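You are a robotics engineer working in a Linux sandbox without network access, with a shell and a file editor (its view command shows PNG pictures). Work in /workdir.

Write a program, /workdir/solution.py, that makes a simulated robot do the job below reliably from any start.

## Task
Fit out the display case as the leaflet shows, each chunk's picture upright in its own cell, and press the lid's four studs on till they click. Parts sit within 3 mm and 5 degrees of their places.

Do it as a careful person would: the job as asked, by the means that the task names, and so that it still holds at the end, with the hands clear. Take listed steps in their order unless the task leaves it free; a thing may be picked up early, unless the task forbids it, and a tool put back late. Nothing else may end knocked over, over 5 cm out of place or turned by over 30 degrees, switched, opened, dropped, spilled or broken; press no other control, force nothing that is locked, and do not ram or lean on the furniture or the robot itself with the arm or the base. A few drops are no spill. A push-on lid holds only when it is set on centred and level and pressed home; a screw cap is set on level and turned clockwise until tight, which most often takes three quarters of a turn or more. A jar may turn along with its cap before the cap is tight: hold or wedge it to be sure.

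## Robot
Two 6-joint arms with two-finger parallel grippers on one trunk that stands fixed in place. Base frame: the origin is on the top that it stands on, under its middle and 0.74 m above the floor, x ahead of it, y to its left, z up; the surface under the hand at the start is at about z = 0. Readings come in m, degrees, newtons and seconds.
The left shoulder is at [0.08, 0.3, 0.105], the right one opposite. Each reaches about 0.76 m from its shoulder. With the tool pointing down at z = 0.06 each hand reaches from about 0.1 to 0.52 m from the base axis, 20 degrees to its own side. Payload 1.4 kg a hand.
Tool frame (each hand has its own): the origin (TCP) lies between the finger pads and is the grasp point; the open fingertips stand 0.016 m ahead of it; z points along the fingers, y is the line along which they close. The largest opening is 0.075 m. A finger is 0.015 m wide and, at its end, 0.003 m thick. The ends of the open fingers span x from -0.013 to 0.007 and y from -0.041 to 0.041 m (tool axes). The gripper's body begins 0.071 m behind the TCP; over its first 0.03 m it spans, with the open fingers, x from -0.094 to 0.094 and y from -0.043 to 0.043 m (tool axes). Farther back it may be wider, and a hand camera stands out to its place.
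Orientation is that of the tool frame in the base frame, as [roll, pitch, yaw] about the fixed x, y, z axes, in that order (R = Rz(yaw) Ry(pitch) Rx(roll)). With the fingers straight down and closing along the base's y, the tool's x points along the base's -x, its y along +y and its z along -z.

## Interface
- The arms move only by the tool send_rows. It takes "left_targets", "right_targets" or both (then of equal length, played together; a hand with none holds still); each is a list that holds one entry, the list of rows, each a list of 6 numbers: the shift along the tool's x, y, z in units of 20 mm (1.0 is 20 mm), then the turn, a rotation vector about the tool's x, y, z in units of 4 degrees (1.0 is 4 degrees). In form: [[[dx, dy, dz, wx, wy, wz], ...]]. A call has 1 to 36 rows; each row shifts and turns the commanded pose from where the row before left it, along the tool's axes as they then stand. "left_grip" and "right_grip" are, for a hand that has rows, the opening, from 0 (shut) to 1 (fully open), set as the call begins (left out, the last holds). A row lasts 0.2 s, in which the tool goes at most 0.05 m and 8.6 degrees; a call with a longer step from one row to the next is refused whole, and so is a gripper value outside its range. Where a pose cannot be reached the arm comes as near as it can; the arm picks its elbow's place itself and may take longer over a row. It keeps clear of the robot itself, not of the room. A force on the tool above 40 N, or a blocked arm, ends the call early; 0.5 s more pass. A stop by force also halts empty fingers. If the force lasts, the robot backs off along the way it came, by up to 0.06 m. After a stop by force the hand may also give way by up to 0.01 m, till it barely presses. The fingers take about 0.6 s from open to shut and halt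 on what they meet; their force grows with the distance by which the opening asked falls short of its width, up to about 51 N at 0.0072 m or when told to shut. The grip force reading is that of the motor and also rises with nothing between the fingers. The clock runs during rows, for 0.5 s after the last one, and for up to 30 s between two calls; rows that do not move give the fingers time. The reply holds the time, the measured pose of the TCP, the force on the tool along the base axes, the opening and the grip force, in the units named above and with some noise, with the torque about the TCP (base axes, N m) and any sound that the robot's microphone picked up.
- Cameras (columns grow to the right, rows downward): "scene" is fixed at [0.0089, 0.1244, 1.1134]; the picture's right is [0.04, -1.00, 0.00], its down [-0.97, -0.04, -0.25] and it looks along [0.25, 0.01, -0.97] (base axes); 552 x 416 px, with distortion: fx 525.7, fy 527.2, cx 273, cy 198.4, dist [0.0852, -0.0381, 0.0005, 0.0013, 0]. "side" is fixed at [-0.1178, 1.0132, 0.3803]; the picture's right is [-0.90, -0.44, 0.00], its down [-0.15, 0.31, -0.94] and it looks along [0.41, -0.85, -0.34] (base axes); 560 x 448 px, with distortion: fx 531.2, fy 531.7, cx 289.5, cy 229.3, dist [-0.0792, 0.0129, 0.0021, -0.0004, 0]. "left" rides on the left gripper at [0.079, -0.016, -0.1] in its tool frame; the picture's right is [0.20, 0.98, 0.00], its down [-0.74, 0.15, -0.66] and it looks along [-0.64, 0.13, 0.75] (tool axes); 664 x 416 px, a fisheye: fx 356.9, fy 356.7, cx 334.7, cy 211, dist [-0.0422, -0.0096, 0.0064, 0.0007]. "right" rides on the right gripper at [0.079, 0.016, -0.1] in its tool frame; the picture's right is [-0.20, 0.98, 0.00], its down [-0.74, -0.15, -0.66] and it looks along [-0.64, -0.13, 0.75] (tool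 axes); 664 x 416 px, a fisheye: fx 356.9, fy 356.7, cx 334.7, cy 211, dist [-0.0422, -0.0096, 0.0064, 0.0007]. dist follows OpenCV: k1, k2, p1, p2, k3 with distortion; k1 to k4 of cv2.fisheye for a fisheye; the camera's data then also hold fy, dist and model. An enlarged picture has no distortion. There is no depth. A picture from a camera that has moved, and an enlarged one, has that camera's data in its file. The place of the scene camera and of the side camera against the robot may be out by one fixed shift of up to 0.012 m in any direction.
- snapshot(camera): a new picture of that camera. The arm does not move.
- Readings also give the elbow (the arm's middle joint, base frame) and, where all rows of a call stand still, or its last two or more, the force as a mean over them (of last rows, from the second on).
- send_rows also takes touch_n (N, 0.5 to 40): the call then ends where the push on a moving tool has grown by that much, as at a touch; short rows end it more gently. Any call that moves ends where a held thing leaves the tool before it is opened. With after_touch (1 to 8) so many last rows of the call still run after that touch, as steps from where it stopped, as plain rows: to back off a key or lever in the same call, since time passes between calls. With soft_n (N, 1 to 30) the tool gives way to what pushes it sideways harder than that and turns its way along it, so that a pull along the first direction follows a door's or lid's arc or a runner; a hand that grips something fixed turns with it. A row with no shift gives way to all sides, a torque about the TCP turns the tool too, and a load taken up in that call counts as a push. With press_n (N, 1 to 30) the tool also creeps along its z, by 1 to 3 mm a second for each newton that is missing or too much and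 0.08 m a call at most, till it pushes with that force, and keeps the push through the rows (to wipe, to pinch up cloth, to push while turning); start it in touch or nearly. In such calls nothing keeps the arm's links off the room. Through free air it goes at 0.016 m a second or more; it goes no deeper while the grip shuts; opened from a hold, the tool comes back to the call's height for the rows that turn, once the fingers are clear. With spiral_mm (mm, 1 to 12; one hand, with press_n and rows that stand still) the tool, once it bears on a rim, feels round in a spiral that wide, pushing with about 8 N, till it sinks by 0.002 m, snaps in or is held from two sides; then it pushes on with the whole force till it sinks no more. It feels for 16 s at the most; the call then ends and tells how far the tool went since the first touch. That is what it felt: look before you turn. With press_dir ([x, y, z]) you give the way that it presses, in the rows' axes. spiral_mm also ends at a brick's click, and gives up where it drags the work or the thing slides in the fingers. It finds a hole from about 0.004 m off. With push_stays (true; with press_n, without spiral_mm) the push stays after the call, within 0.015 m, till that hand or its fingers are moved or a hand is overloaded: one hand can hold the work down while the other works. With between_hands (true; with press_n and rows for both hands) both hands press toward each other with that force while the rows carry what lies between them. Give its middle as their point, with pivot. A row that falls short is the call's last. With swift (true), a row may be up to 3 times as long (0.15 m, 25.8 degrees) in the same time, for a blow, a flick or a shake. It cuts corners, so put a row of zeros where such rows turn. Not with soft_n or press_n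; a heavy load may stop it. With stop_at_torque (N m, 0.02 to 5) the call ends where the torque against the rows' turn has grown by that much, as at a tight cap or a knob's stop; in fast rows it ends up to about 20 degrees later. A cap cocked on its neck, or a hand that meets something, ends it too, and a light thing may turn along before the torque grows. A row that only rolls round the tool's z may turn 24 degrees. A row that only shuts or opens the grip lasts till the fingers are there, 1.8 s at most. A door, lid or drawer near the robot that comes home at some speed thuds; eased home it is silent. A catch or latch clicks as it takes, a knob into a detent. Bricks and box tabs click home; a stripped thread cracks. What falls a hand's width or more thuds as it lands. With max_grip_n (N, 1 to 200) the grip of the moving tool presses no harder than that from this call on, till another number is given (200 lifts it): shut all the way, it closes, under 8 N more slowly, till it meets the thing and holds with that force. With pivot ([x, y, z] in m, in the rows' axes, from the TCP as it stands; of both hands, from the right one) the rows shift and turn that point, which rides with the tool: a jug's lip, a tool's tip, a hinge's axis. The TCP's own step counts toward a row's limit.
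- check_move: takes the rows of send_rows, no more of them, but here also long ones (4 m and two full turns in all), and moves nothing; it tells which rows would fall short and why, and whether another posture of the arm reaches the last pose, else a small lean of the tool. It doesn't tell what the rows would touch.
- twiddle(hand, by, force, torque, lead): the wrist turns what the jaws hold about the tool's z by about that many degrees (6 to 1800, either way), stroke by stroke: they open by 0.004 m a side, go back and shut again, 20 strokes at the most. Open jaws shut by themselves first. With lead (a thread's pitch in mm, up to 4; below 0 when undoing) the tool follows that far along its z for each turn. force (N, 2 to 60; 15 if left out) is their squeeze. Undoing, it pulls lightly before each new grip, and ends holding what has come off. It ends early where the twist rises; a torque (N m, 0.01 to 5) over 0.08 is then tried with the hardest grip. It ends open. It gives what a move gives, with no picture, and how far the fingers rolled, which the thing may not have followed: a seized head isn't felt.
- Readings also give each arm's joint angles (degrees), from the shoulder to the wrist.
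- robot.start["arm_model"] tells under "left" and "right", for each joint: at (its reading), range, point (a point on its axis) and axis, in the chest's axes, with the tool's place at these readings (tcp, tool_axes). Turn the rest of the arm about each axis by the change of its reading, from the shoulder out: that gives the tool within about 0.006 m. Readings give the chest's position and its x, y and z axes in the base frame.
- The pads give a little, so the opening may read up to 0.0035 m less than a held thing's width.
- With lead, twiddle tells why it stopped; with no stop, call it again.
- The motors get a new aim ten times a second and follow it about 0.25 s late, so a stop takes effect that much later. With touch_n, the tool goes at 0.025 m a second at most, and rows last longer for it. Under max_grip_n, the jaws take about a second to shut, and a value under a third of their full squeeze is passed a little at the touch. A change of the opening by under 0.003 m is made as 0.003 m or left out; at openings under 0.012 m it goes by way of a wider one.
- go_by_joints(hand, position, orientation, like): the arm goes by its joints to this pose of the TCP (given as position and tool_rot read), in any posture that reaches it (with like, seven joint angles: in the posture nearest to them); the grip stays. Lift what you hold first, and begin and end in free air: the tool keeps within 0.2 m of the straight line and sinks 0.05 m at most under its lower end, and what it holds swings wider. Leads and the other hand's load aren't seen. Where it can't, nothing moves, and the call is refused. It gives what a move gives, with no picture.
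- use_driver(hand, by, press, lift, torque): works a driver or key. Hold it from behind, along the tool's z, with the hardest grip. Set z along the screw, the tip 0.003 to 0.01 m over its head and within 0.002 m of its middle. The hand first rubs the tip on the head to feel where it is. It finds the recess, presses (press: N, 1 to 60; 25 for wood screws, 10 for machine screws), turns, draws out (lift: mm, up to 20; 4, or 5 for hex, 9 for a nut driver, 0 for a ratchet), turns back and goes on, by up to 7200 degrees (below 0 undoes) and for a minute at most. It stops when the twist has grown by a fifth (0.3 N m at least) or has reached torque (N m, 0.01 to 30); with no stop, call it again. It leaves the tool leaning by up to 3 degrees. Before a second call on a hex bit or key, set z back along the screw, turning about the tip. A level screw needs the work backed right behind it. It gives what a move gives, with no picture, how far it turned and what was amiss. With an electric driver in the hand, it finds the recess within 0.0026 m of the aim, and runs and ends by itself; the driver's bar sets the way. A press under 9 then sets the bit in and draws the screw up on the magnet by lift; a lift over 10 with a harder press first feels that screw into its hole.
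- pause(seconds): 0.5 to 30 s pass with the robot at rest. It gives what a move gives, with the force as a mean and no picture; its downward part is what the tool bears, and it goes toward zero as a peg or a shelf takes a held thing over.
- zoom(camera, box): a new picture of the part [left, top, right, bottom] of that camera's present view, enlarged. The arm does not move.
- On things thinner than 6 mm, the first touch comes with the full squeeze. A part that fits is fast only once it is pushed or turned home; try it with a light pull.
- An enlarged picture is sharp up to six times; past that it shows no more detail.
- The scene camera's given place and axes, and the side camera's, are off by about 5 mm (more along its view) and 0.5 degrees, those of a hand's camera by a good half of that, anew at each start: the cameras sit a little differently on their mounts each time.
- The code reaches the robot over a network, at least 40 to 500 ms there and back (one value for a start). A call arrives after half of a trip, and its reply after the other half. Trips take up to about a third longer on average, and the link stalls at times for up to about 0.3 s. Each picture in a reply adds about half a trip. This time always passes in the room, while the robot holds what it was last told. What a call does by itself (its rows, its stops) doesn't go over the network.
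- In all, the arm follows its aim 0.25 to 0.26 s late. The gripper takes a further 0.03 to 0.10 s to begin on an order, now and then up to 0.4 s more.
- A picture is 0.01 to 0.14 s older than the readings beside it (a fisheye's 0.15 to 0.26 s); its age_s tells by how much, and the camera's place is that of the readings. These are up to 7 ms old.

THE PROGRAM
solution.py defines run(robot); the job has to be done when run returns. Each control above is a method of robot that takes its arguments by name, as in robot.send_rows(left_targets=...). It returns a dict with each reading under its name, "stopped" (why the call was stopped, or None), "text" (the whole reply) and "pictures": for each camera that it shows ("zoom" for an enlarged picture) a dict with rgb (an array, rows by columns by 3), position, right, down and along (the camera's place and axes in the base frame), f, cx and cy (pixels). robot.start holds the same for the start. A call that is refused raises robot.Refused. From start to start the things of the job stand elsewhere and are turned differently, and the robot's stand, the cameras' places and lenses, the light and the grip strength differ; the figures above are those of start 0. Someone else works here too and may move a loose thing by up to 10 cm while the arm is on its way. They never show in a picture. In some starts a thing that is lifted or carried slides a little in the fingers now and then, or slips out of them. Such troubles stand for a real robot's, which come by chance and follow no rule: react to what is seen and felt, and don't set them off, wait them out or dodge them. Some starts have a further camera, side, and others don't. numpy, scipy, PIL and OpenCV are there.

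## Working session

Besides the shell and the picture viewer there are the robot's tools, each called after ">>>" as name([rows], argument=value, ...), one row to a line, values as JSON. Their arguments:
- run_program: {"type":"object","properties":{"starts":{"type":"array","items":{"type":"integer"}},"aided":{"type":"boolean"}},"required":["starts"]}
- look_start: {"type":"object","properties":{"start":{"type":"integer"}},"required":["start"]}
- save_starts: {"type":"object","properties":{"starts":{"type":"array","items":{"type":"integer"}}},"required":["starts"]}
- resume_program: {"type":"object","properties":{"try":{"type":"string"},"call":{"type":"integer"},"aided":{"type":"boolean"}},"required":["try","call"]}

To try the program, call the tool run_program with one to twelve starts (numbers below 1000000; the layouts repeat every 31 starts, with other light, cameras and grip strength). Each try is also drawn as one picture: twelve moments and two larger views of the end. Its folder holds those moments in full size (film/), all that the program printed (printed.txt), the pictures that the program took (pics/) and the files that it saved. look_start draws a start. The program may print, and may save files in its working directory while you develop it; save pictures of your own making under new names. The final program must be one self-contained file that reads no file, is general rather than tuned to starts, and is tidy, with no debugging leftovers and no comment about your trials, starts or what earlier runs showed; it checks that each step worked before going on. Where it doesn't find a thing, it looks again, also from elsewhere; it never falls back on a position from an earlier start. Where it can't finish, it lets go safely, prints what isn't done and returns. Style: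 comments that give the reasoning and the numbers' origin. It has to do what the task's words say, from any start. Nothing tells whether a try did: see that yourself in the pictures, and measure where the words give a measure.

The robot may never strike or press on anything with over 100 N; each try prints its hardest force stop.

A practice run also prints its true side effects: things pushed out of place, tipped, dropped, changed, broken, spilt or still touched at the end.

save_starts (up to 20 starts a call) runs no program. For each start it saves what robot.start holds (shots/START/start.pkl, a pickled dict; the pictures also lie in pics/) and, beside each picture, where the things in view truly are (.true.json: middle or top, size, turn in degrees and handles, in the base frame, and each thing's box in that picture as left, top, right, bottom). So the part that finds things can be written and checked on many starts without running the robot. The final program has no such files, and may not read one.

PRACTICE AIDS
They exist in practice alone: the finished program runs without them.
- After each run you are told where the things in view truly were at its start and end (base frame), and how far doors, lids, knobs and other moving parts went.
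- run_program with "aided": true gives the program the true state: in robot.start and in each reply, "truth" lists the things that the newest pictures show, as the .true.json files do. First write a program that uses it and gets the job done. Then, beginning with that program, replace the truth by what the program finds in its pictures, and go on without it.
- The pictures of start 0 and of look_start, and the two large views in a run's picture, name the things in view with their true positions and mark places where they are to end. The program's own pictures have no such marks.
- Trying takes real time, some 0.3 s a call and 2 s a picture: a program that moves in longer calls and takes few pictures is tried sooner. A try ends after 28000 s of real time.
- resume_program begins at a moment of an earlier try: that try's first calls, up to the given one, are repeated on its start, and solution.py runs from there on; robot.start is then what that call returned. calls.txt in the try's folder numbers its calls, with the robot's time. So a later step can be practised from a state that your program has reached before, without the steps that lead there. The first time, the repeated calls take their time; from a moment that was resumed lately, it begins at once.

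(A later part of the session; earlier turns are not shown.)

```bash
cd /workdir && cat src/90_job*
```

```text
# ---------------------------------------------------------------- the job

DETOUR = 2.5        # the cost of putting a part down and taking it anew; a hand tilted by 22 degrees costs 1

# How a divider is threaded in: one end is dipped and rubbed till it finds its slot; pushed to that slot's back, it sets
# the other end right. Key rows: number, shift lengthwise, each end's height over the rim (mm), how widely each is rubbed.
THREADING = np.array([(0, 0, 6, 6, 0, 0), (4, 2.5, 2, 12, 0, 0), (9, 2.5, -2, 9, 0.3, 0), (15, 2.5, -3, 8, 1, 0),
                      (24, 2.5, -4, 7, 1, 0), (28, 2, -7, 6, 0.3, 0), (35, -3, -7, 6, 0.3, 0), (38, -3.5, -7, 2, 0, 0),
                      (43, -4, -7, -2, 0, 0.3), (49, -4, -7, -3, 0, 1), (58, -4, -7, -4, 0, 1), (64, -1, -8, -8, 0, 0)])


class Job(Room):
    def __init__(self, robot):
        super().__init__(robot)
        self.case = case = Case(self.belief, "case", None)
        self.leaflet, self.rack = Leaflet(self.belief, "leaflet", LEAFLET), Rack(self.belief, "rack", None)
        self.dividers = [LongDivider("long divider", case, pose(FLOOR * UP), self.rack, RACK_SEATS[0])]
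        self.dividers += [ShortDivider(f"short divider {k}", case, standing(x * CELL_PITCH, 0, np.pi / 2, FLOOR),
                                       self.rack, RACK_SEATS[k]) for k, x in enumerate((0, -1, 1), 1)]
        self.chunks = [ChunkPart(colour, case, standing((k % 4 - 1.5) * CELL_PITCH, (0.5 - k // 4) * ROW_PITCH, 0, FLOOR))
                       for k, colour in enumerate(CHUNKS)]
        self.lid, self.studs = LidPart("lid", case, pose(RIM * UP)), []
        for k, place in enumerate(PINS, 1):
            pin = Pin(self.belief, "pin", PIN)
            pin.reset(case, pose(place), spread(0.2 * MM, 0.1 * DEG))
            self.studs.append(Stud(f"stud {k}", pin, pose(LID_THICKNESS * UP)))
        self.parts = self.dividers + self.chunks + [self.lid] + self.studs      # in the leaflet's order
        self.regroup()
        self.things = [self.case, self.leaflet, self.rack] + self.parts
        self.front_known = False

    def regroup(self):
        """A divider that is not being dealt with counts as a part of the rack or case that it stands in."""
        for holder, shape in (self.rack, rack_shape), (self.case, case_shape):
            holder.shape = shape([(d.shape, d.local) for d in self.dividers if d.parent is holder and not d.known])

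    # ---- finding things

    def survey(self):
        picture = self.overview()
        self.search([thing for thing in self.things if thing not in self.dividers], picture)
        if self.case.known:
            self.read_nameplate(picture)

    def search(self, wanted, picture, area=TABLE):
        """Find these things in a picture and, as long as any is missing, through the hands' cameras."""
        unseen = from_above(picture, 0, 0.03, np.clip(area, *self.mat))[0].reshape(-1, 3)
        for _ in range(15):
            wanted = [thing for thing in wanted if not self.find(thing, picture, area)]
            if not wanted or not len(unseen):
                break
            picture, shown = self.look_from_elsewhere(unseen)
            if picture is None:
                break
            self.take_bearings(picture, wanted)
            unseen = unseen[~shown]
        return not wanted

    def take_bearings(self, picture, missing):
        """A hand's camera may be degrees off. The known things in its view set it right, lest they be taken for missing ones."""
        for thing in [self.case, self.rack] + self.chunks + self.studs:
            if thing.known and thing.parent is self.belief and thing not in missing:
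                picture.T, points = self.cameras[picture.camera].T, carry(thing.T, thing.shape.spread_points(1, 0.03))
                covered = self.hidden(picture.camera, points, self.solids([thing], self.arms))
                if (picture.inside(picture.pixel(points), 20) & ~covered).mean() > (0.3 if thing is self.case else 0.7):
                    self.measure(thing, picture, spread(0.2 * MM, 0))

    def read_nameplate(self, picture):
        """Settle which long side is the front, if either shows well: the brass plate is yellower than the wood beside it."""
        picture.T, eye = self.cameras[picture.camera].T, (inverse(self.case.T) @ picture.T)[:3, 3]
        side = np.sign(eye[1])
        x = np.r_[np.arange(-38, 39, 2), np.arange(55, 94, 2), np.arange(-93, -54, 2)]
        points = carry(self.case.T, box(x, [72 * side], (14, 17, 20)))
        uv = picture.pixel(points)
        shows = picture.inside(uv) & ~self.hidden(picture.camera, points, self.solids([self.case], self.arms))
        plate = np.repeat(np.abs(x) < 45, 3)
        if unit(eye - [0, 0.072 * side, 0])[1] * side < 0.3 or min(shows[plate].mean(), shows[~plate].mean()) < 0.3:
            return
        blue = tint(picture.sample(uv))[:, 1]
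        yellower = np.median(blue[shows & ~plate]) - np.median(blue[shows & plate])
        trace("nameplate", picture.camera, side, yellower)
        self.front_known = yellower > 0.25 or abs(yellower) < 0.08
        if self.front_known and (yellower > 0.25) == (side > 0):
            self.case.local = self.case.local @ HALF_TURN
            self.belief.loosen(self.case, np.zeros((6, 6)), [-1, -1, 1, -1, -1, 1])

    def find_front(self):
        points = box(range(-75, 76, 15), (-72, 72), (17,))
        for _ in range(4):
            if self.front_known:
                return
            picture, shown = self.look_from_elsewhere(carry(self.case.T, points), np.outer(np.sign(points[:, 1]), self.case.T[:3, 1]))
            if picture is None:
                break
            if self.track(self.case, picture):
                self.read_nameplate(picture)
                points = points[~shown]
            else:
                self.find_again(self.case)
        if not self.front_known:
            raise Setback("the nameplate was not seen")

    def track(self, thing, picture):
        """Measure a thing where it is expected, or else a good way around there."""
        slacks = (spread([size, size, 0], [0, 0, size / thing.shape.radius]) for size in (0.3 * MM, 8 * MM))
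        return self.measure(thing, picture, *(in_own_axes(thing.T, slack) for slack in slacks))

    def find_again(self, thing):
        """Look for a thing that is not where it was: nearby first, then all over the table."""
        near = thing.surroundings()
        corners = block(near[:, 0], near[:, 1], (0, 0.04))
        for arm in self.arms:
            if not arm.load:
                self.park(arm, np.vstack([circle(share * (0.15 + thing.reach), 0) for share in (0.1, 0.25, 0.4, 0.6, 1)]) + thing.T[:3, 3])
        if not self.search([thing], self.close_up("scene", corners), near) and not self.search([thing], self.sharp_scene()):
            thing.handled = thing in self.parts         # something may have knocked it over
            raise Setback(f"the {thing.name} was not found")

    def sight(self, thing, picture):
        """Measure a thing on the table from the hand. If it has been moved, find it and have the step planned anew."""
        expected = thing.T
        if not self.track(thing, picture) and not self.find(thing, picture, thing.surroundings()):
            self.find_again(thing)
            raise Setback(f"the {thing.name} was not where it had been")
        self.expect(thing, expected)

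    def expect(self, thing, T):
        change = apart(T, thing.T)
        if length(change[:3]) > 0.025 or length(change[3:]) > 25 * DEG:
            raise Setback(f"the {thing.name} was not where it had been")

    # ---- choosing hand and grip

    def rate(self, part, arm, T, rise, gap):
        """For each of these tool poses, the cost of holding the part there and of getting there from above."""
        cost = arm.strain(T) + arm.strain(over(T, rise)) + arm.strain(shifted(T, rise * UP)) / 9
        able = np.flatnonzero(np.isfinite(cost))
        checks = [(T, 0.3 * MM, 3 * MM), (over(T, rise), 3 * MM, 0.02)]
        if isinstance(part.lie, Cornered):      # a little higher, the table no longer counts as the nearest thing
            checks.append((shifted(T, 0.01 * UP), 0, 0.011))
        for poses, least, plenty in checks if len(able) else ():
            room = self.clearance(arm, joints_for(arm.side, poses[able]), gap, without=[part], beside=[])
            cost[able] += np.where(room > least, 2 * np.maximum(1 - room / plenty, 0) ** 2, np.inf)
        return cost

    def rise_of(self, part):
        return part.depth if part.handled else 0.02 if part.shape.radius > 0.05 else 0.004

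    def seat_costs(self, part):
        """For each hand and each grip on the upright part, the cost of bringing it to its seat."""
        lie, costs = part.upright, []
        for arm in self.arms:
            seats = [part.seat] if part in self.studs else part.seats
            each = np.array([self.rate(part, arm, part.site.T @ seat @ lie.grips, part.depth, lie.width[1] + MM) for seat in seats])
            if part in self.studs:      # round, so any grip at the same tilt serves for all
                each = np.tile(each.reshape(len(part.seats), -1), len(part.seats))
            costs.append(each.min(0) + 0.5 * lie.costs)
        return np.array(costs)

    def onward_costs(self, part):
        """For each hand and each grip on a part as it lies, the cost of going on from there."""
        if isinstance(part.lie, Cornered):
            return np.zeros((2, len(part.lie.grips)))
        if isinstance(part.lie, Tipped):
            return np.array([[0 if part.lie.can_roll(grip) else np.inf for grip in part.lie.grips]] * 2)
        seating = self.seat_costs(part)
        if part.lie is part.upright:
            return seating
        passing = [(taking_over(grip, part.upright.grips) + part.upright.costs).min() for grip in part.lie.grips]
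        return passing + np.minimum(seating.min(1, keepdims=True)[::-1], DETOUR)        # the other hand then fits it

    def plan(self, part):
        """The hand, grip and opening to take a part with and, if it cannot well go on from there,
        the pose on the table to bring it to first: from there it is taken anew, by either hand. None if no grip fits."""
        best, least = None, np.inf
        for lie, opening, cost in part.ways_to_take():
            if cost < least:
                taking = np.array([self.rate(part, arm, part.T @ lie.grips, self.rise_of(part), opening) for arm in self.arms]) + lie.costs
                if cost + taking.min() < least:
                    best, least = (lie, opening, taking), cost + taking.min()
        if not best:
            return None
        lie, opening, taking = best
        part.lie = lie
        onward = self.onward_costs(part)
        direct = taking + onward
        relay = direct.min() > taking.min() + DETOUR and self.relay(
            part, (lie.T @ lie.grips, taking), (lie.T @ lie.grips, onward + lie.costs), direct.min() - DETOUR)
        if not relay and np.isinf(direct.min()):
            raise Setback(f"no hand can bring the {part.name} to its seat")
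        k, g, spot = relay or (*np.unravel_index(direct.argmin(), direct.shape), None)
        trace("plan", part.name, "at", part.T[:3, 3], "taking %.2f direct %.2f" % (taking[k, g], direct.min()), self.arms[k].side, "tilt %.0f" % (180 - lean_of(part.T @ lie.grips[g]) / DEG), None if spot is None else spot[:2, 3])
        return self.arms[k], lie.grips[g], opening, spot @ lie.T if relay else None

    def relay(self, part, leaving, retaking, bound=np.inf):
        """The cheapest hand, grip and spot on the mat to leave a part at for taking it anew, if any is under the bound.
        Each of the two is given as tool poses over the spot, and their costs so far for each hand."""
        if np.isinf(leaving[1].min() + retaking[1].min()):
            return None
        spots, crowding = self.free_spots(part)
        rough, best = crowding.copy(), None
        for grips, costs in leaving, retaking:
            useful = costs < costs.min() + 1.0
            rough += np.hstack([arm.strain(spots[:, None] @ grips[some]) + cost[some]
                                for arm, some, cost in zip(self.arms, useful, costs)]).min(1)
        for count, s in enumerate(np.argsort(rough)[:150]):
            if rough[s] >= bound or (count > 8 and bound < rough[s] + 0.5):
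                break
            first, second = (costs + [self.rate(part, arm, spots[s] @ grips, 0.02, part.lie.opening) for arm in self.arms]
                             for grips, costs in (leaving, retaking))
            if first.min() + second.min() + crowding[s] < bound:
                bound, best = first.min() + second.min() + crowding[s], (*np.unravel_index(first.argmin(), first.shape), spots[s])
        return best

    def free_spots(self, part):
        """Poses on the mat where a part could be put down, and a cost for being near other things or far off."""
        turns = range(0, 360, 30) if part not in self.studs else range(0, 360, 45)
        spots = np.array([standing(x, y, yaw * DEG) for x in np.arange(0.15, 0.5, 0.035)
                          for y in np.arange(-0.49, 0.6, 0.035) for yaw in turns])
        way = np.linalg.norm(spots[:, None, :2, 3] - [part.T[:2, 3], self.case.T[:2, 3]], axis=2)
        foot = np.unique((carry(part.lie.T, part.shape.spread_points(1, 0.035)) * [1, 1, 0]).round(6), axis=0) + 2 * MM * UP
        points = foot @ spots[:, :3, :3].transpose(0, 2, 1) + spots[:, None, :3, 3]
        room = np.minimum(points[..., :2] - self.mat[0], self.mat[1] - points[..., :2]).min((1, 2))
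        for shape, T in self.solids([part]):
            near = (room > 0.02) & (np.linalg.norm(spots[:, :3, 3] - carry(T, shape.middle), axis=1) < shape.radius + part.shape.radius + 0.05)
            room[near] = np.minimum(room[near], shape.clearance(T, points[near]).min(1))
        free = room > 0.02
        return spots[free], (np.maximum(1 - room / 0.05, 0) + 0.5 * way.sum(1))[free]

    # ---- taking, handing over and putting down

    def take(self, arm, part, grip, opening):
        lie, rise = part.lie, self.rise_of(part)
        self.travel(arm, joints_for(arm.side, over(part.T @ grip, rise)), opening)
        self.sight_part(arm, part)
        # A second look with the fingertips just above the part leaves only a short way to go blind.
        T = part.T @ grip
        clear = carry(lie.T, part.shape.corners)[:, 2].max() + 8 * MM - ((lie.T @ grip)[2, 3] - 0.016)
        near = shifted(T, min(rise, clear) * UP + max(clear - rise, 0) * T[:3, 2] / T[2, 2])
        arm.move(near)
        self.sight_part(arm, part)
        if part in self.studs:
            self.track(part, self.close_up(arm.side, carry(part.T, STUD.corners)))
        T = part.T @ grip
        arm.move(shifted(T, min(rise, clear) * UP), T, step=0.008)
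        held = self.close_on(arm, part, lie, grip)
        arm.withdraw(rise)
        if not held:
            raise Setback(f"the fingers missed the {part.name}")
< truncated lines 250-451 >
...room / [3 * MM, 0.02], 0) ** 2).sum()
        for k in np.argsort(costs):
            T = self.tool_at(part, part.seats[k])
            if costs[k] < 16 and self.may_go(arm, T, over(T, part.depth)):
                self.travel(arm, joints_for(arm.side, over(T, part.depth)))
                self.see_both(arm)
                return part.seats[k]
        raise Setback(f"the {part.name} cannot be fitted as it is held")

    def press(self, arm, force, commands=(), keep=4, **options):
        """Push straight down with this force, then ease off until it is no more than keep."""
        down = unit((inverse(arm.command) @ arm.commands_near([shifted(arm.T, -5 * MM * UP)])[0])[:3, 3])
        arm.send([*commands] + [arm.command] * (3 if commands else 7), press_n=force, press_dir=down.tolist(), **options)
        if force > keep:        # the joints stay wound up; eased off at once, they would overshoot and pull
            self.press(arm, force / 2.8, keep=keep)

    def wiggle(self, arm, size, rows, sink=0.0):
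        """Commands that rub the held part's ends to and fro, each at its own pace, so that each passes over
        its slot or pin. The joints' friction swallows up to 2 mm of each stroke."""
        part, poses = arm.load, []
        for k in range(1, rows + 1):
            one, other, lengthwise = size * min((k + 3) / 16, 1, (rows - k) / 4) * np.sin(np.array([1.57, 1.1, 0.45]) * k)
            change = standing(lengthwise, (one + other) / 2, (one - other) / (2 * part.shape.high[0]), -sink * (k / rows) ** 0.6)
            poses.append(part.T @ change @ inverse(part.local))
        self.case.loosen([MM, MM, 0], [0, 0, 0.3 * DEG])
        return arm.commands_near(poses)

    def threading(self, arm, seat, size):
        """Commands that lead a divider into its slots, the end nearer to the hand first."""
        part, poses = arm.load, []
        end, span = -np.sign(inverse(part.local)[0, 3]), 2 * part.shape.high[0]
        for k in range(1, int(THREADING[-1, 0]) + 1):
            along, *heights = (np.interp(k, THREADING[:, 0], keys) * MM for keys in THREADING.T[1:4])
            swings = [np.interp(k, THREADING[:, 0], keys) * size * np.sin(1.25 * k) for keys in THREADING.T[4:]]
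            T = standing(end * along, np.mean(swings), end * (swings[1] - swings[0]) / span, DIVIDER_HEIGHT + np.mean(heights))
            poses.append(self.tool_at(part, seat @ T @ pose(R=about(1, end * (heights[0] - heights[1]) / span))))
        self.case.loosen([MM, MM, 0], [0, 0, 0.3 * DEG])
        return arm.commands_near(poses)

    def let_go(self, arm):
        part = arm.load
        part.ride_on(part.site)         # before the hand comes free and springs aside
        arm.load = None
        if part in self.studs:          # still gripped once the push is off, it would let the strained wrist tip the light case
            self.press(arm, 2.5, gap=arm.gap + 4 * MM)
        arm.grip(arm.gap + 6 * MM if part in self.dividers + self.chunks else part.lie.opening)
        part.loosen(MM, MM / part.shape.radius)
        if part in self.chunks:
            part.assume(self.case, part.seat, [0.1, 0.1, 0.1 * MM], [0.1 * DEG, 0.1 * DEG, 1.0])
        arm.withdraw(part.depth)

    def height_over(self, part, seat):
        return self.off_seat(part, seat)[:, 2].mean()

    def slot_in(self, arm, seat, depth):
        """For a divider, which goes that deep into its slots with half a millimetre to spare, and for the lid, which
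        goes over its pins. The first stretch is slow: an end that ran ahead would tip the part and jam it."""
        part = arm.load
        for size in np.array([1.5, 2, 2.5, 3.5]) * MM:
            self.line_up(arm, seat, depth + 6 * MM, 1.2 * MM)
            if part in self.dividers:
                arm.send(self.threading(arm, seat, size + 1.5 * MM))
            else:
                arm.move(self.tool_at(part, seat, depth + 2 * MM), free=False)
                arm.send(self.wiggle(arm, size, 36, sink=8 * MM))
            trace("shallow", as_six(inverse(seat) @ inverse(self.case.T) @ part.T) / U_)
            self.press(arm, 4, self.wiggle(arm, 1.5 * MM, 18))
            self.see_both(arm)
            trace("after wiggle", as_six(inverse(seat) @ inverse(self.case.T) @ part.T) / U_)
            if self.height_over(part, seat) < 0.29 * depth:         # with one end stuck on top, it would be half
                return self.press(arm, 12)
            if part in self.dividers:
                self.level(arm, seat @ pose((0, 6 * MM, depth)))
            else:                   # higher up, the sheet's edges stand out against the mat again
                arm.move(shifted(arm.T, 0.02 * UP), step=0.008)
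                self.see_both(arm)
        raise Setback(f"the {part.name} did not go down into its seat")

    def level(self, arm, rest):
        """Press a divider that may have tipped in the fingers down just beside its seat, where it comes to lie level."""
        part = arm.load
        sunk = max(-self.height_over(part, rest), 0) + 5 * MM
        arm.move(shifted(arm.T, 2 * sunk * UP), self.tool_at(part, rest, sunk), step=0.008)
        self.press(arm, 6, [arm.command] * 12)
        part.loosen([MM, 0, 2 * MM], [0, 6 * DEG, 0])
        trace("level", as_six(inverse(rest) @ inverse(self.case.T) @ part.T) / U_)
        part.assume(part.site, rest, [0.1, 0.1, 0.3 * MM], [1.0, 0.1 * DEG, 1.0])
        arm.move(shifted(arm.T, 6 * MM * UP))

    def set_in(self, arm, seat):
        """Lower a chunk into its cell. If it drifts as it touches down, aim off by that and try again."""
        part, drift = arm.load, np.zeros(3)
        arm.move(self.tool_at(part, seat, part.depth))
        self.see_both(arm)
        arm.move(self.tool_at(part, seat, part.depth), self.tool_at(part, seat, 6 * MM))
        for _ in range(3):
            self.line_up(arm, shifted(seat, -drift), 2.5 * MM, 1 * MM)
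            self.press(arm, 2)
            if abs(self.height_over(part, seat)) > 6 * MM:
                break
            part.loosen([0, 0, MM], 0)          # the floor tells its height better than the size of its picture does
            part.assume(self.case, seat, [0.1, 0.1, 0.2 * MM], 1.0)
            self.see_both(arm)
            off = self.off_seat(part, seat) * [1, 1, 0]
            trace("down", as_six(inverse(seat) @ inverse(part.site.T) @ part.T) / U_)
            if np.abs(off).max() < 1.3 * MM:
                return
            drift += 0.6 * off.mean(0)
        if np.abs(self.off_seat(part, seat)).max() > 3 * MM:
            raise Setback(f"the {part.name} did not come down on its place")

    def has_clicked(self, part):
        """The studs go on in their order, so the clicks heard so far tell which are home."""
        return part in self.studs[:max(sum(arm.clicks for arm in self.arms), 0)]

    def click_on(self, arm, seat):
        """On top of its pin a stud stands 8.5 mm over its seat; slipped over it, 3.5 mm. Either is known to about 2 mm."""
        stud = arm.load
        for _ in range(3):
            arm.move(self.tool_at(stud, seat, 0.028))       # from this high, all of the pin shows
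            self.see_both(arm)
            self.line_up(arm, seat, 0.013, 0.5 * MM)
            arm.move(self.tool_at(stud, seat, 0.010), free=False)
            self.press(arm, 3)
            trace("touch", as_six(inverse(seat) @ inverse(stud.site.T) @ stud.T) / U_)
            if self.height_over(stud, seat) > 4.5 * MM:
                self.press(arm, 8, keep=8, spiral_mm=6)         # the soft joints swallow half of that width
                self.case.loosen([2 * MM, 2 * MM, 0], [0, 0, 0.6 * DEG])
            trace("sought", as_six(inverse(seat) @ inverse(stud.site.T) @ stud.T) / U_)
            if self.height_over(stud, seat) < 6 * MM or self.has_clicked(stud):
                return self.press(arm, 20, keep=8)          # pushed much harder, it slides in the fingers
            self.press(arm, 2.5)
            arm.move(shifted(arm.T, 0.012 * UP))
        raise Setback(f"the {stud.name} did not go over its pin")

    def press_home(self, stud):
        """Press a stud that needs more than a grip can give with the shut fingertips, as upright as may be."""
        tools = stud.site.T @ stud.seat @ stud.lie.grips
        costs = np.array([self.rate(stud, arm, tools, stud.depth, 0) + 3 * stud.lie.costs for arm in self.arms])
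        k, g = np.unravel_index(costs.argmin(), costs.shape)
        if np.isinf(costs[k, g]):
            raise Setback(f"no hand can press the {stud.name}")
        arm, R = self.arms[k], tools[g, :3, :3]
        tip = np.array([np.clip(0.75 - 60 * R[2, 0], -4, 5), 0, 15.5]) * MM       # their lowest point

        def tool(height):
            return pose(carry(stud.site.T @ stud.seat, (0.016 + height) * UP) - R @ tip, R)

        self.travel(arm, joints_for(arm.side, tool(0.03)), 0)
        self.sight_part(arm, stud)
        if length(apart(stud.site.T, stud.T)[:2]) > 8 * MM or stud.lie is not stud.upright:
            stud.fitted = False
            raise Setback(f"the {stud.name} is not on its pin")
        for _ in range(2):
            arm.settle(tool(9 * MM))
            self.sight(self.case, self.picture(arm.side))
        self.press(arm, 4)
        trace("thumb", apart(tool(0), arm.T) / U_)
        for leeway in 4 * MM, 7 * MM:
            if not self.has_clicked(stud) and length(apart(tool(2 * MM), arm.T)[:3]) < leeway:
                self.press(arm, 30)
        arm.move(shifted(arm.T, 0.03 * UP))
        if not self.has_clicked(stud):
            arm.shunned.append(joints_for(arm.side, tools[g]))
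            raise Setback(f"the {stud.name} did not click")

    def lid_is_down(self, picture, seat):
        """From above its height shows poorly, so see whether it fits better down on the rim or up on the pins."""
        fits = []
        for height, slack in (0, 1.5 * MM), (PIN_TOP - RIM, 8 * MM):
            cov = spread([slack, slack, MM], [0.5 * DEG, 0.5 * DEG, slack / 0.2])
            self.lid.reset(self.case, shifted(seat, height * UP), cov)
            fits.append(self.fit(self.lid, picture, cov))
        down, up = fits
        return down.share > 0.55 and down.count > up.count

    def check_seated(self, arm, part, seat):
        picture = self.picture(arm.side)
        self.sight(self.case, picture)
        if part is self.lid:
            sits = self.lid_is_down(picture, seat)
        else:       # the hand has felt a divider or stud go home, so a poor view of them is no cause for doubt
            seen = self.track(part, picture) or part not in self.chunks
            sits = self.has_clicked(part) or (seen and (np.abs(self.off_seat(part, seat)) < part.tolerance).all())
        trace("left", self, part, seat)
        if not sits:
            raise Setback(f"the {part.name} does not sit in its place")

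    def place(self, part):
        if part in self.dividers and part.parent is self.rack:
            part.known = True
            self.regroup()
        arm = self.fetch(part)
        seat = self.bring(arm)
        if part in self.chunks:
            self.set_in(arm, seat)
        elif part in self.studs:
            self.click_on(arm, seat)
        else:
            self.slot_in(arm, seat, PIN_TOP - RIM if part is self.lid else DIVIDER_HEIGHT)
        self.let_go(arm)
        self.check_seated(arm, part, seat)
        part.fitted = True
        if part not in self.chunks:         # its seat holds it more exactly than it can be seen
            part.reset(part.site, seat, spread([0.3 * MM, 0.3 * MM, 2 * MM if part in self.studs else 0], 0.2 * DEG))
        if part in self.dividers:
            part.known = False
            self.regroup()

    def inspect_chunks(self):
        """Before the lid goes on, look the chunks over; one that has strayed from its place is to be set anew."""
        unseen = list(self.chunks)
        for _ in range(3):
            picture, shown = self.look_from_elsewhere(np.array([carry(chunk.T, CHUNK_HEIGHT * UP) for chunk in unseen]))
            if picture is None:
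                return
            self.sight(self.case, picture)
            for chunk in list(itertools.compress(unseen, shown)):
                if self.track(chunk, picture):
                    unseen.remove(chunk)
                    off = apart(chunk.seat, chunk.local)
                    trace("inspected", chunk.name, off / U_)
                    chunk.fitted = length(off[:2]) < 2.7 * MM and abs(off[5]) < 4.5 * DEG
            if not unseen:
                return

    def install(self, part):
        if not part.fitted and not self.has_clicked(part):
            self.place(part)
        if part in self.studs and not self.has_clicked(part):
            self.press_home(part)

    # ---- getting over setbacks

    def back_off(self):
        """Raise the hands, and note if one has lost what it held."""
        for arm in self.arms:
            if arm.has_lost_load():
                arm.load.rest_at(standing(*arm.load.T[:2, 3]), 0.1, 1.0, arm.load.upright)
                arm.load.known, arm.load = False, None
            if arm.T[2, 3] < CARRY_HEIGHT - 0.02:
                with contextlib.suppress(Setback):
                    arm.withdraw(0.03)

    def persist(self, step, *args):
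        """Try a step again after each setback; after every second one, with the part gripped anew."""
        for attempt in range(16):
            try:
                if attempt:
                    self.back_off()
                for arm in self.arms:
                    if arm.load and attempt % 2 == 0:
                        self.set_aside(arm)
                return step(*args)
            except (Setback, self.robot.Refused) as setback:
                reason = str(setback)
                trace("setback", reason, self)
        raise Setback(reason)

    def work(self):
        self.calibrate_scene_camera(self.lenses["scene"])
        for arm in self.arms:
            self.calibrate_camera(arm)
        self.persist(self.survey)
        self.persist(self.find_front)
        for part in self.parts:
            if part is self.lid:
                self.persist(self.inspect_chunks)
                for chunk in self.chunks:
                    self.persist(self.install, chunk)
            self.persist(self.install, part)

    def finish(self):
        """Let go of anything still held, fold the arms away, and tell what is left to do."""
        for arm in self.arms:
            with contextlib.suppress(Setback):
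                self.persist(self.park, arm)
        return [part.name for part in self.parts if not (self.has_clicked(part) if part in self.studs else part.fitted)]


def run(robot):
    job = Job(robot)
    try:
        job.work()
    except Setback as setback:
        print(f"Giving up: {setback}.")
        job.back_off()
    undone = job.finish()
    print("Not fitted: " + ", ".join(undone) if undone else "The display case is fitted out and its studs have clicked.")
```

```bash
cd /workdir && sed -n 248,453p src/90_job.py
```

```text
        if not held:
            raise Setback(f"the fingers missed the {part.name}")

    def close_on(self, arm, part, lie, grip):
        """Shut the fingers on a part. If they do not meet it, they open again."""
        T, opening = part.T @ grip, arm.gap
        if length(apart(arm.T, T)[:3]) > 1.2 * MM:
            arm.move(T)
        trace("at grasp", apart(arm.T, T) / U_)
        arm.grip(0)
        part.handled = True
        if not lie.width[0] - 2 * MM < arm.gap < lie.width[1] + 2 * MM:
            arm.grip(opening)
            self.belief.loosen(part, in_own_axes(part.T, spread([5 * MM, 5 * MM, 0], [0, 0, 0.1])))
            return False
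        part.ride_on(arm)
        arm.load, part.lie, part.shape, part.fitted = part, lie, lie.shape, False
        part.settle_in(inverse(grip))
        return True

    def sight_part(self, arm, part):
        picture = self.picture(arm.side)
        if part.parent is not self.belief:
            self.sight(self.rack if part.parent is self.rack else self.case, picture)
        self.sight(part, picture)
        if part.in_doubt:       # from afar, the ways in which a part may lie look much alike
            T = part.T
            if part in self.studs:
                picture = self.close_up(arm.side, carry(T, STUD.spread_points(1.8)))
            self.choose(part, [(picture, *guess) for guess in [(T, part.lie, DEG), *part.lies_at(T @ inverse(part.lie.T))]])
            part.in_doubt = False
            self.expect(part, T)

    def see_load(self, arm, picture):
        """Measure how the part lies in the hand, where it may have slid. Where the fingers hide it, their gap must do."""
        part = arm.load
        if arm.has_lost_load():
            raise Setback(f"the {part.name} has slipped from the hand")
        own = adjoint(inverse(part.local))
        self.measure(part, picture, *(own @ spread(np.array([size, 0.1, size]) * MM, np.array([0.1, 1.2 * size, 0.1]) * DEG) @ own.T
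                                      for size in (0.5, 4)))
        trace("in hand", part.name, as_six(part.local) / U_)

    def put_down(self, arm, rest):
        part = arm.load
        self.travel(arm, joints_for(arm.side, over(rest @ inverse(part.local), 0.02)))
        self.see_load(arm, self.picture(arm.side))
        T = rest @ inverse(part.local)
        arm.move(shifted(T, 0.02 * UP), shifted(T, 3 * MM * UP), step=0.008, free=False)
        self.press(arm, 2)
        arm.grip(part.lie.opening)
        arm.load, off = None, apart(rest, part.T) * [1, 1, 0, 0, 0, 1]
        part.rest_at(advanced(rest, off), 2 * MM, 2 * MM / part.shape.radius)
        part.known = part.lie is part.upright
        arm.withdraw(0.02)

    def set_aside(self, arm):
        """Put down what a hand holds where it can best go on to its seat; a tipped part is rolled over, if it can be."""
        part, grip = arm.load, inverse(arm.load.local)
        only_this = np.array([[0 if one is arm else np.inf] for one in self.arms])
        retaking = part.upright.grips, np.minimum(self.seat_costs(part), 20) + part.upright.costs
        rests = [part.lie.rolled(grip)] * 3 if isinstance(part.lie, Tipped) else []
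        for rest in rests + [part.lie.T] * 3:
            jutting = max(MM - carry(rest @ grip, finger_corners(part.lie.opening, 1)[0])[:, 2].min(), 0)
            relay = self.relay(part, (shifted(rest @ grip, (jutting + MM) * UP)[None], only_this), retaking)
            if relay and self.may_go(arm, relay[2] @ rest @ grip):
                return self.put_down(arm, relay[2] @ rest)
        raise Setback(f"there is no spot to put the {part.name} on")

    def drag_clear(self, part):
        """Draw a part that lies too close to something for any grip into the open, under the shut fingertips."""
        lie, height = part.lie, carry(part.lie.T, part.shape.corners)[:, 2].max() * UP
        costs = np.array([self.rate(part, arm, shifted(part.T, height) @ lie.grips, 0.03, 0) + 3 * lie.costs for arm in self.arms])
        k, g = np.unravel_index(costs.argmin(), costs.shape)
        if np.isinf(costs[k, g]):       # half hidden and from afar, it may have seemed to lie where it does not
            picture, _ = self.look_from_elsewhere(carry(part.T, part.shape.corners))
            part.known = picture is not None and self.find(part, picture, part.surroundings())
            raise Setback(f"no hand can reach the {part.name}")
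        arm, in_doubt = self.arms[k], part.in_doubt
        self.travel(arm, joints_for(arm.side, over(shifted(part.T, height) @ lie.grips[g], 0.03)), lie.opening)
        self.sight_part(arm, part)
        if in_doubt:            # seen from close by, it may turn out to have room after all
            return
        ways = np.vstack([circle(far * MM, 0, 16) for far in (5, 10, 15, 22, 30)])
        points = carry(part.T, part.shape.spread_points(1)) + ways[:, None] + 0.014 * UP
        room = np.min([np.minimum(shape.clearance(T, points), 0.02) for shape, T in self.solids([part])], 0)
        way = ways[np.argmin(((0.02 - room) ** 2).mean(1))]
        T = shifted(part.T, height) @ lie.grips[g]
        arm.move(shifted(T, 0.03 * UP), shifted(T, 4 * MM * UP), step=0.008, gap=0)
        self.press(arm, 2)
        self.press(arm, 2, arm.commands_near([shifted(arm.T, share * way) for share in np.linspace(0.1, 1.1, 12)]))
        trace("dragged", way / MM, apart(T, arm.T) / U_)
        part.rest_at(shifted(part.T, way), 0.01, 0.2)
        part.known = False
        arm.withdraw(0.03)

    def meeting(self, giver):
        """A pose in the air to hold a part out in, and the grip with which the other hand is to take it there."""
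        part, taker, back = giver.load, self.other(giver), pose(-0.08 * UP)
        draws = np.random.default_rng(0).uniform([0.18, -0.15, 0.13, -np.pi, -0.9, -1.5], [0.48, 0.15, 0.3, np.pi, 0.9, 1.5], (20000, 6))
        poses = np.tile(np.eye(4), (len(draws), 1, 1))
        poses[:, :3, 3], poses[:, :3, :3] = draws[:, :3], about(2, draws[:, 3]) @ about(1, draws[:, 4]) @ about(0, draws[:, 5])

        def cost(arm, T):       # a camera that looks down sees the part against the mat
            return arm.strain(T) + arm.strain(T @ back) + 2 * (T @ arm.camera.local)[..., 2, 2]

        giving = cost(giver, poses @ inverse(part.local)) + 3 * draws[:, 2]
        poses, giving, grips = poses[np.argsort(giving)[:2000]], np.sort(giving)[:2000], part.upright.grips
        seating = np.minimum(self.seat_costs(part)[self.arms.index(taker)], 2 * DETOUR) + part.upright.costs
        costs = giving[:, None] + cost(taker, poses[:, None] @ grips) + seating + taking_over(inverse(part.local), grips)
        for index in np.argsort(costs, None)[:min(600, np.isfinite(costs).sum())]:
            T, grip = poses[index // len(grips)], grips[index % len(grips)]
            gives, takes = joints_for(giver.side, T @ inverse(part.local)), joints_for(taker.side, T @ grip @ [np.eye(4), back])
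            if (self.clearance(taker, takes, part.upright.opening, without=[part], beside=giver.solids(gives)) > [0.007, 0.02]).all():
                if self.clearance(giver, gives[None], giver.gap, (part, part.local), beside=[])[0] > 0.025:
                    trace("meeting", costs.ravel()[index], as_six(T) / U_, gives / DEG, takes[0] / DEG)
                    return gives, takes[1], grip
        raise Setback(f"the hands cannot meet to pass the {part.name}")

    def hand_over(self, giver):
        """Pass a divider that is held by its edges to the other hand, which takes it by its faces."""
        part, taker = giver.load, self.other(giver)
        gives, waits, grip = self.meeting(giver)
        self.travel(giver, gives)
        self.see_load(giver, self.picture(giver.side))
        self.travel(taker, waits, 0.03)
        try:
            for back in 0.06, 0.035, 0:
                if not self.measure(part, self.picture(taker.side), spread(0.5 * MM, 0.5 * DEG), spread(3 * MM, 3 * DEG)):
                    giver.shunned.append(gives)
                    raise Setback(f"the {taker.side} hand did not see the {part.name}")
                taker.move(part.T @ grip @ pose(-max(back, 0.03) * UP), part.T @ grip @ pose(-back * UP), step=0.008)
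            if not self.close_on(taker, part, part.upright, grip):
                raise Setback(f"the fingers missed the {part.name}")
            giver.load = None
            giver.grip(part.flat.opening)
        finally:
            free = taker if giver.load else giver
            free.move(free.T @ pose(-0.07 * UP))
        return taker

    def fetch(self, part):
        """Get a part into a hand that can bring it to its seat."""
        for _ in range(24):
            arm = self.hand_of(part)
            if arm in self.arms and part.lie is part.upright:
                return arm
            if arm in self.arms and part in self.dividers:
                return self.hand_over(arm)
            if arm in self.arms:
                self.set_aside(arm)
            if not part.known:
                self.find_again(part)
            plan = self.plan(part)
            if not plan:
                self.drag_clear(part)
                continue
            arm, grip, opening, rest = plan
            T = np.array([at @ grip for at in (part.T, rest) if at is not None])
            if self.may_go(arm, *T, *over(T, self.rise_of(part))):
                self.take(arm, part, grip, opening)
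                if rest is not None:
                    self.put_down(arm, rest)
        raise Setback(f"no grip on the {part.name} served")

    # ---- fitting

    def tool_at(self, part, seat, height=0.0):
        return part.site.T @ shifted(seat, height * UP) @ inverse(part.local)

    def off_seat(self, part, seat):
        """How far each corner of a part is from its place (n x 3, in the case's axes)."""
        return carry(inverse(part.site.T) @ part.T, part.shape.corners) - carry(seat, part.shape.corners)

    def see_both(self, arm):
        """Measure the case and the held part. A stud has but a millimetre to spare, so it and its pin are enlarged."""
        part, picture = arm.load, self.picture(arm.side)
        self.sight(self.case, picture)
        if part in self.studs:
            picture = self.close_up(arm.side, np.vstack([carry(T, STUD.corners) for T in (part.T, part.site.T)]))
            self.measure(part.site, picture, spread([MM, MM, 0], 0))
        self.see_load(arm, picture)

    def line_up(self, arm, seat, height, tolerance):
        """Hold the part that high over its seat, looking and correcting until it is within the tolerance."""
        part = arm.load
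        for attempt in range(6):
            arm.settle(self.tool_at(part, seat, height))
            self.see_both(arm)
            off = self.off_seat(part, seat)
            trace("line up", as_six(inverse(seat) @ inverse(part.site.T) @ part.T) / U_, np.abs(off[:, :2]).max() / MM)
            if np.abs(off[:, :2]).max() < tolerance + attempt * 0.25 * MM:
                return
        raise Setback(f"the {part.name} could not be lined up")

    def bring(self, arm):
        """Carry the held part to over the handiest of its seats."""
        part, costs = arm.load, []
        for seat in part.seats:
            T = np.array([self.tool_at(part, seat), over(self.tool_at(part, seat), part.depth)])
            costs.append(arm.strain(T).sum())
            if np.isfinite(costs[-1]):
                room = self.clearance(arm, joints_for(arm.side, T), arm.gap + 4 * MM, without=[part], beside=[])
                costs[-1] += 2 * (np.maximum(1 - room / [3 * MM, 0.02], 0) ** 2).sum()
        for k in np.argsort(costs):
            T = self.tool_at(part, part.seats[k])
```

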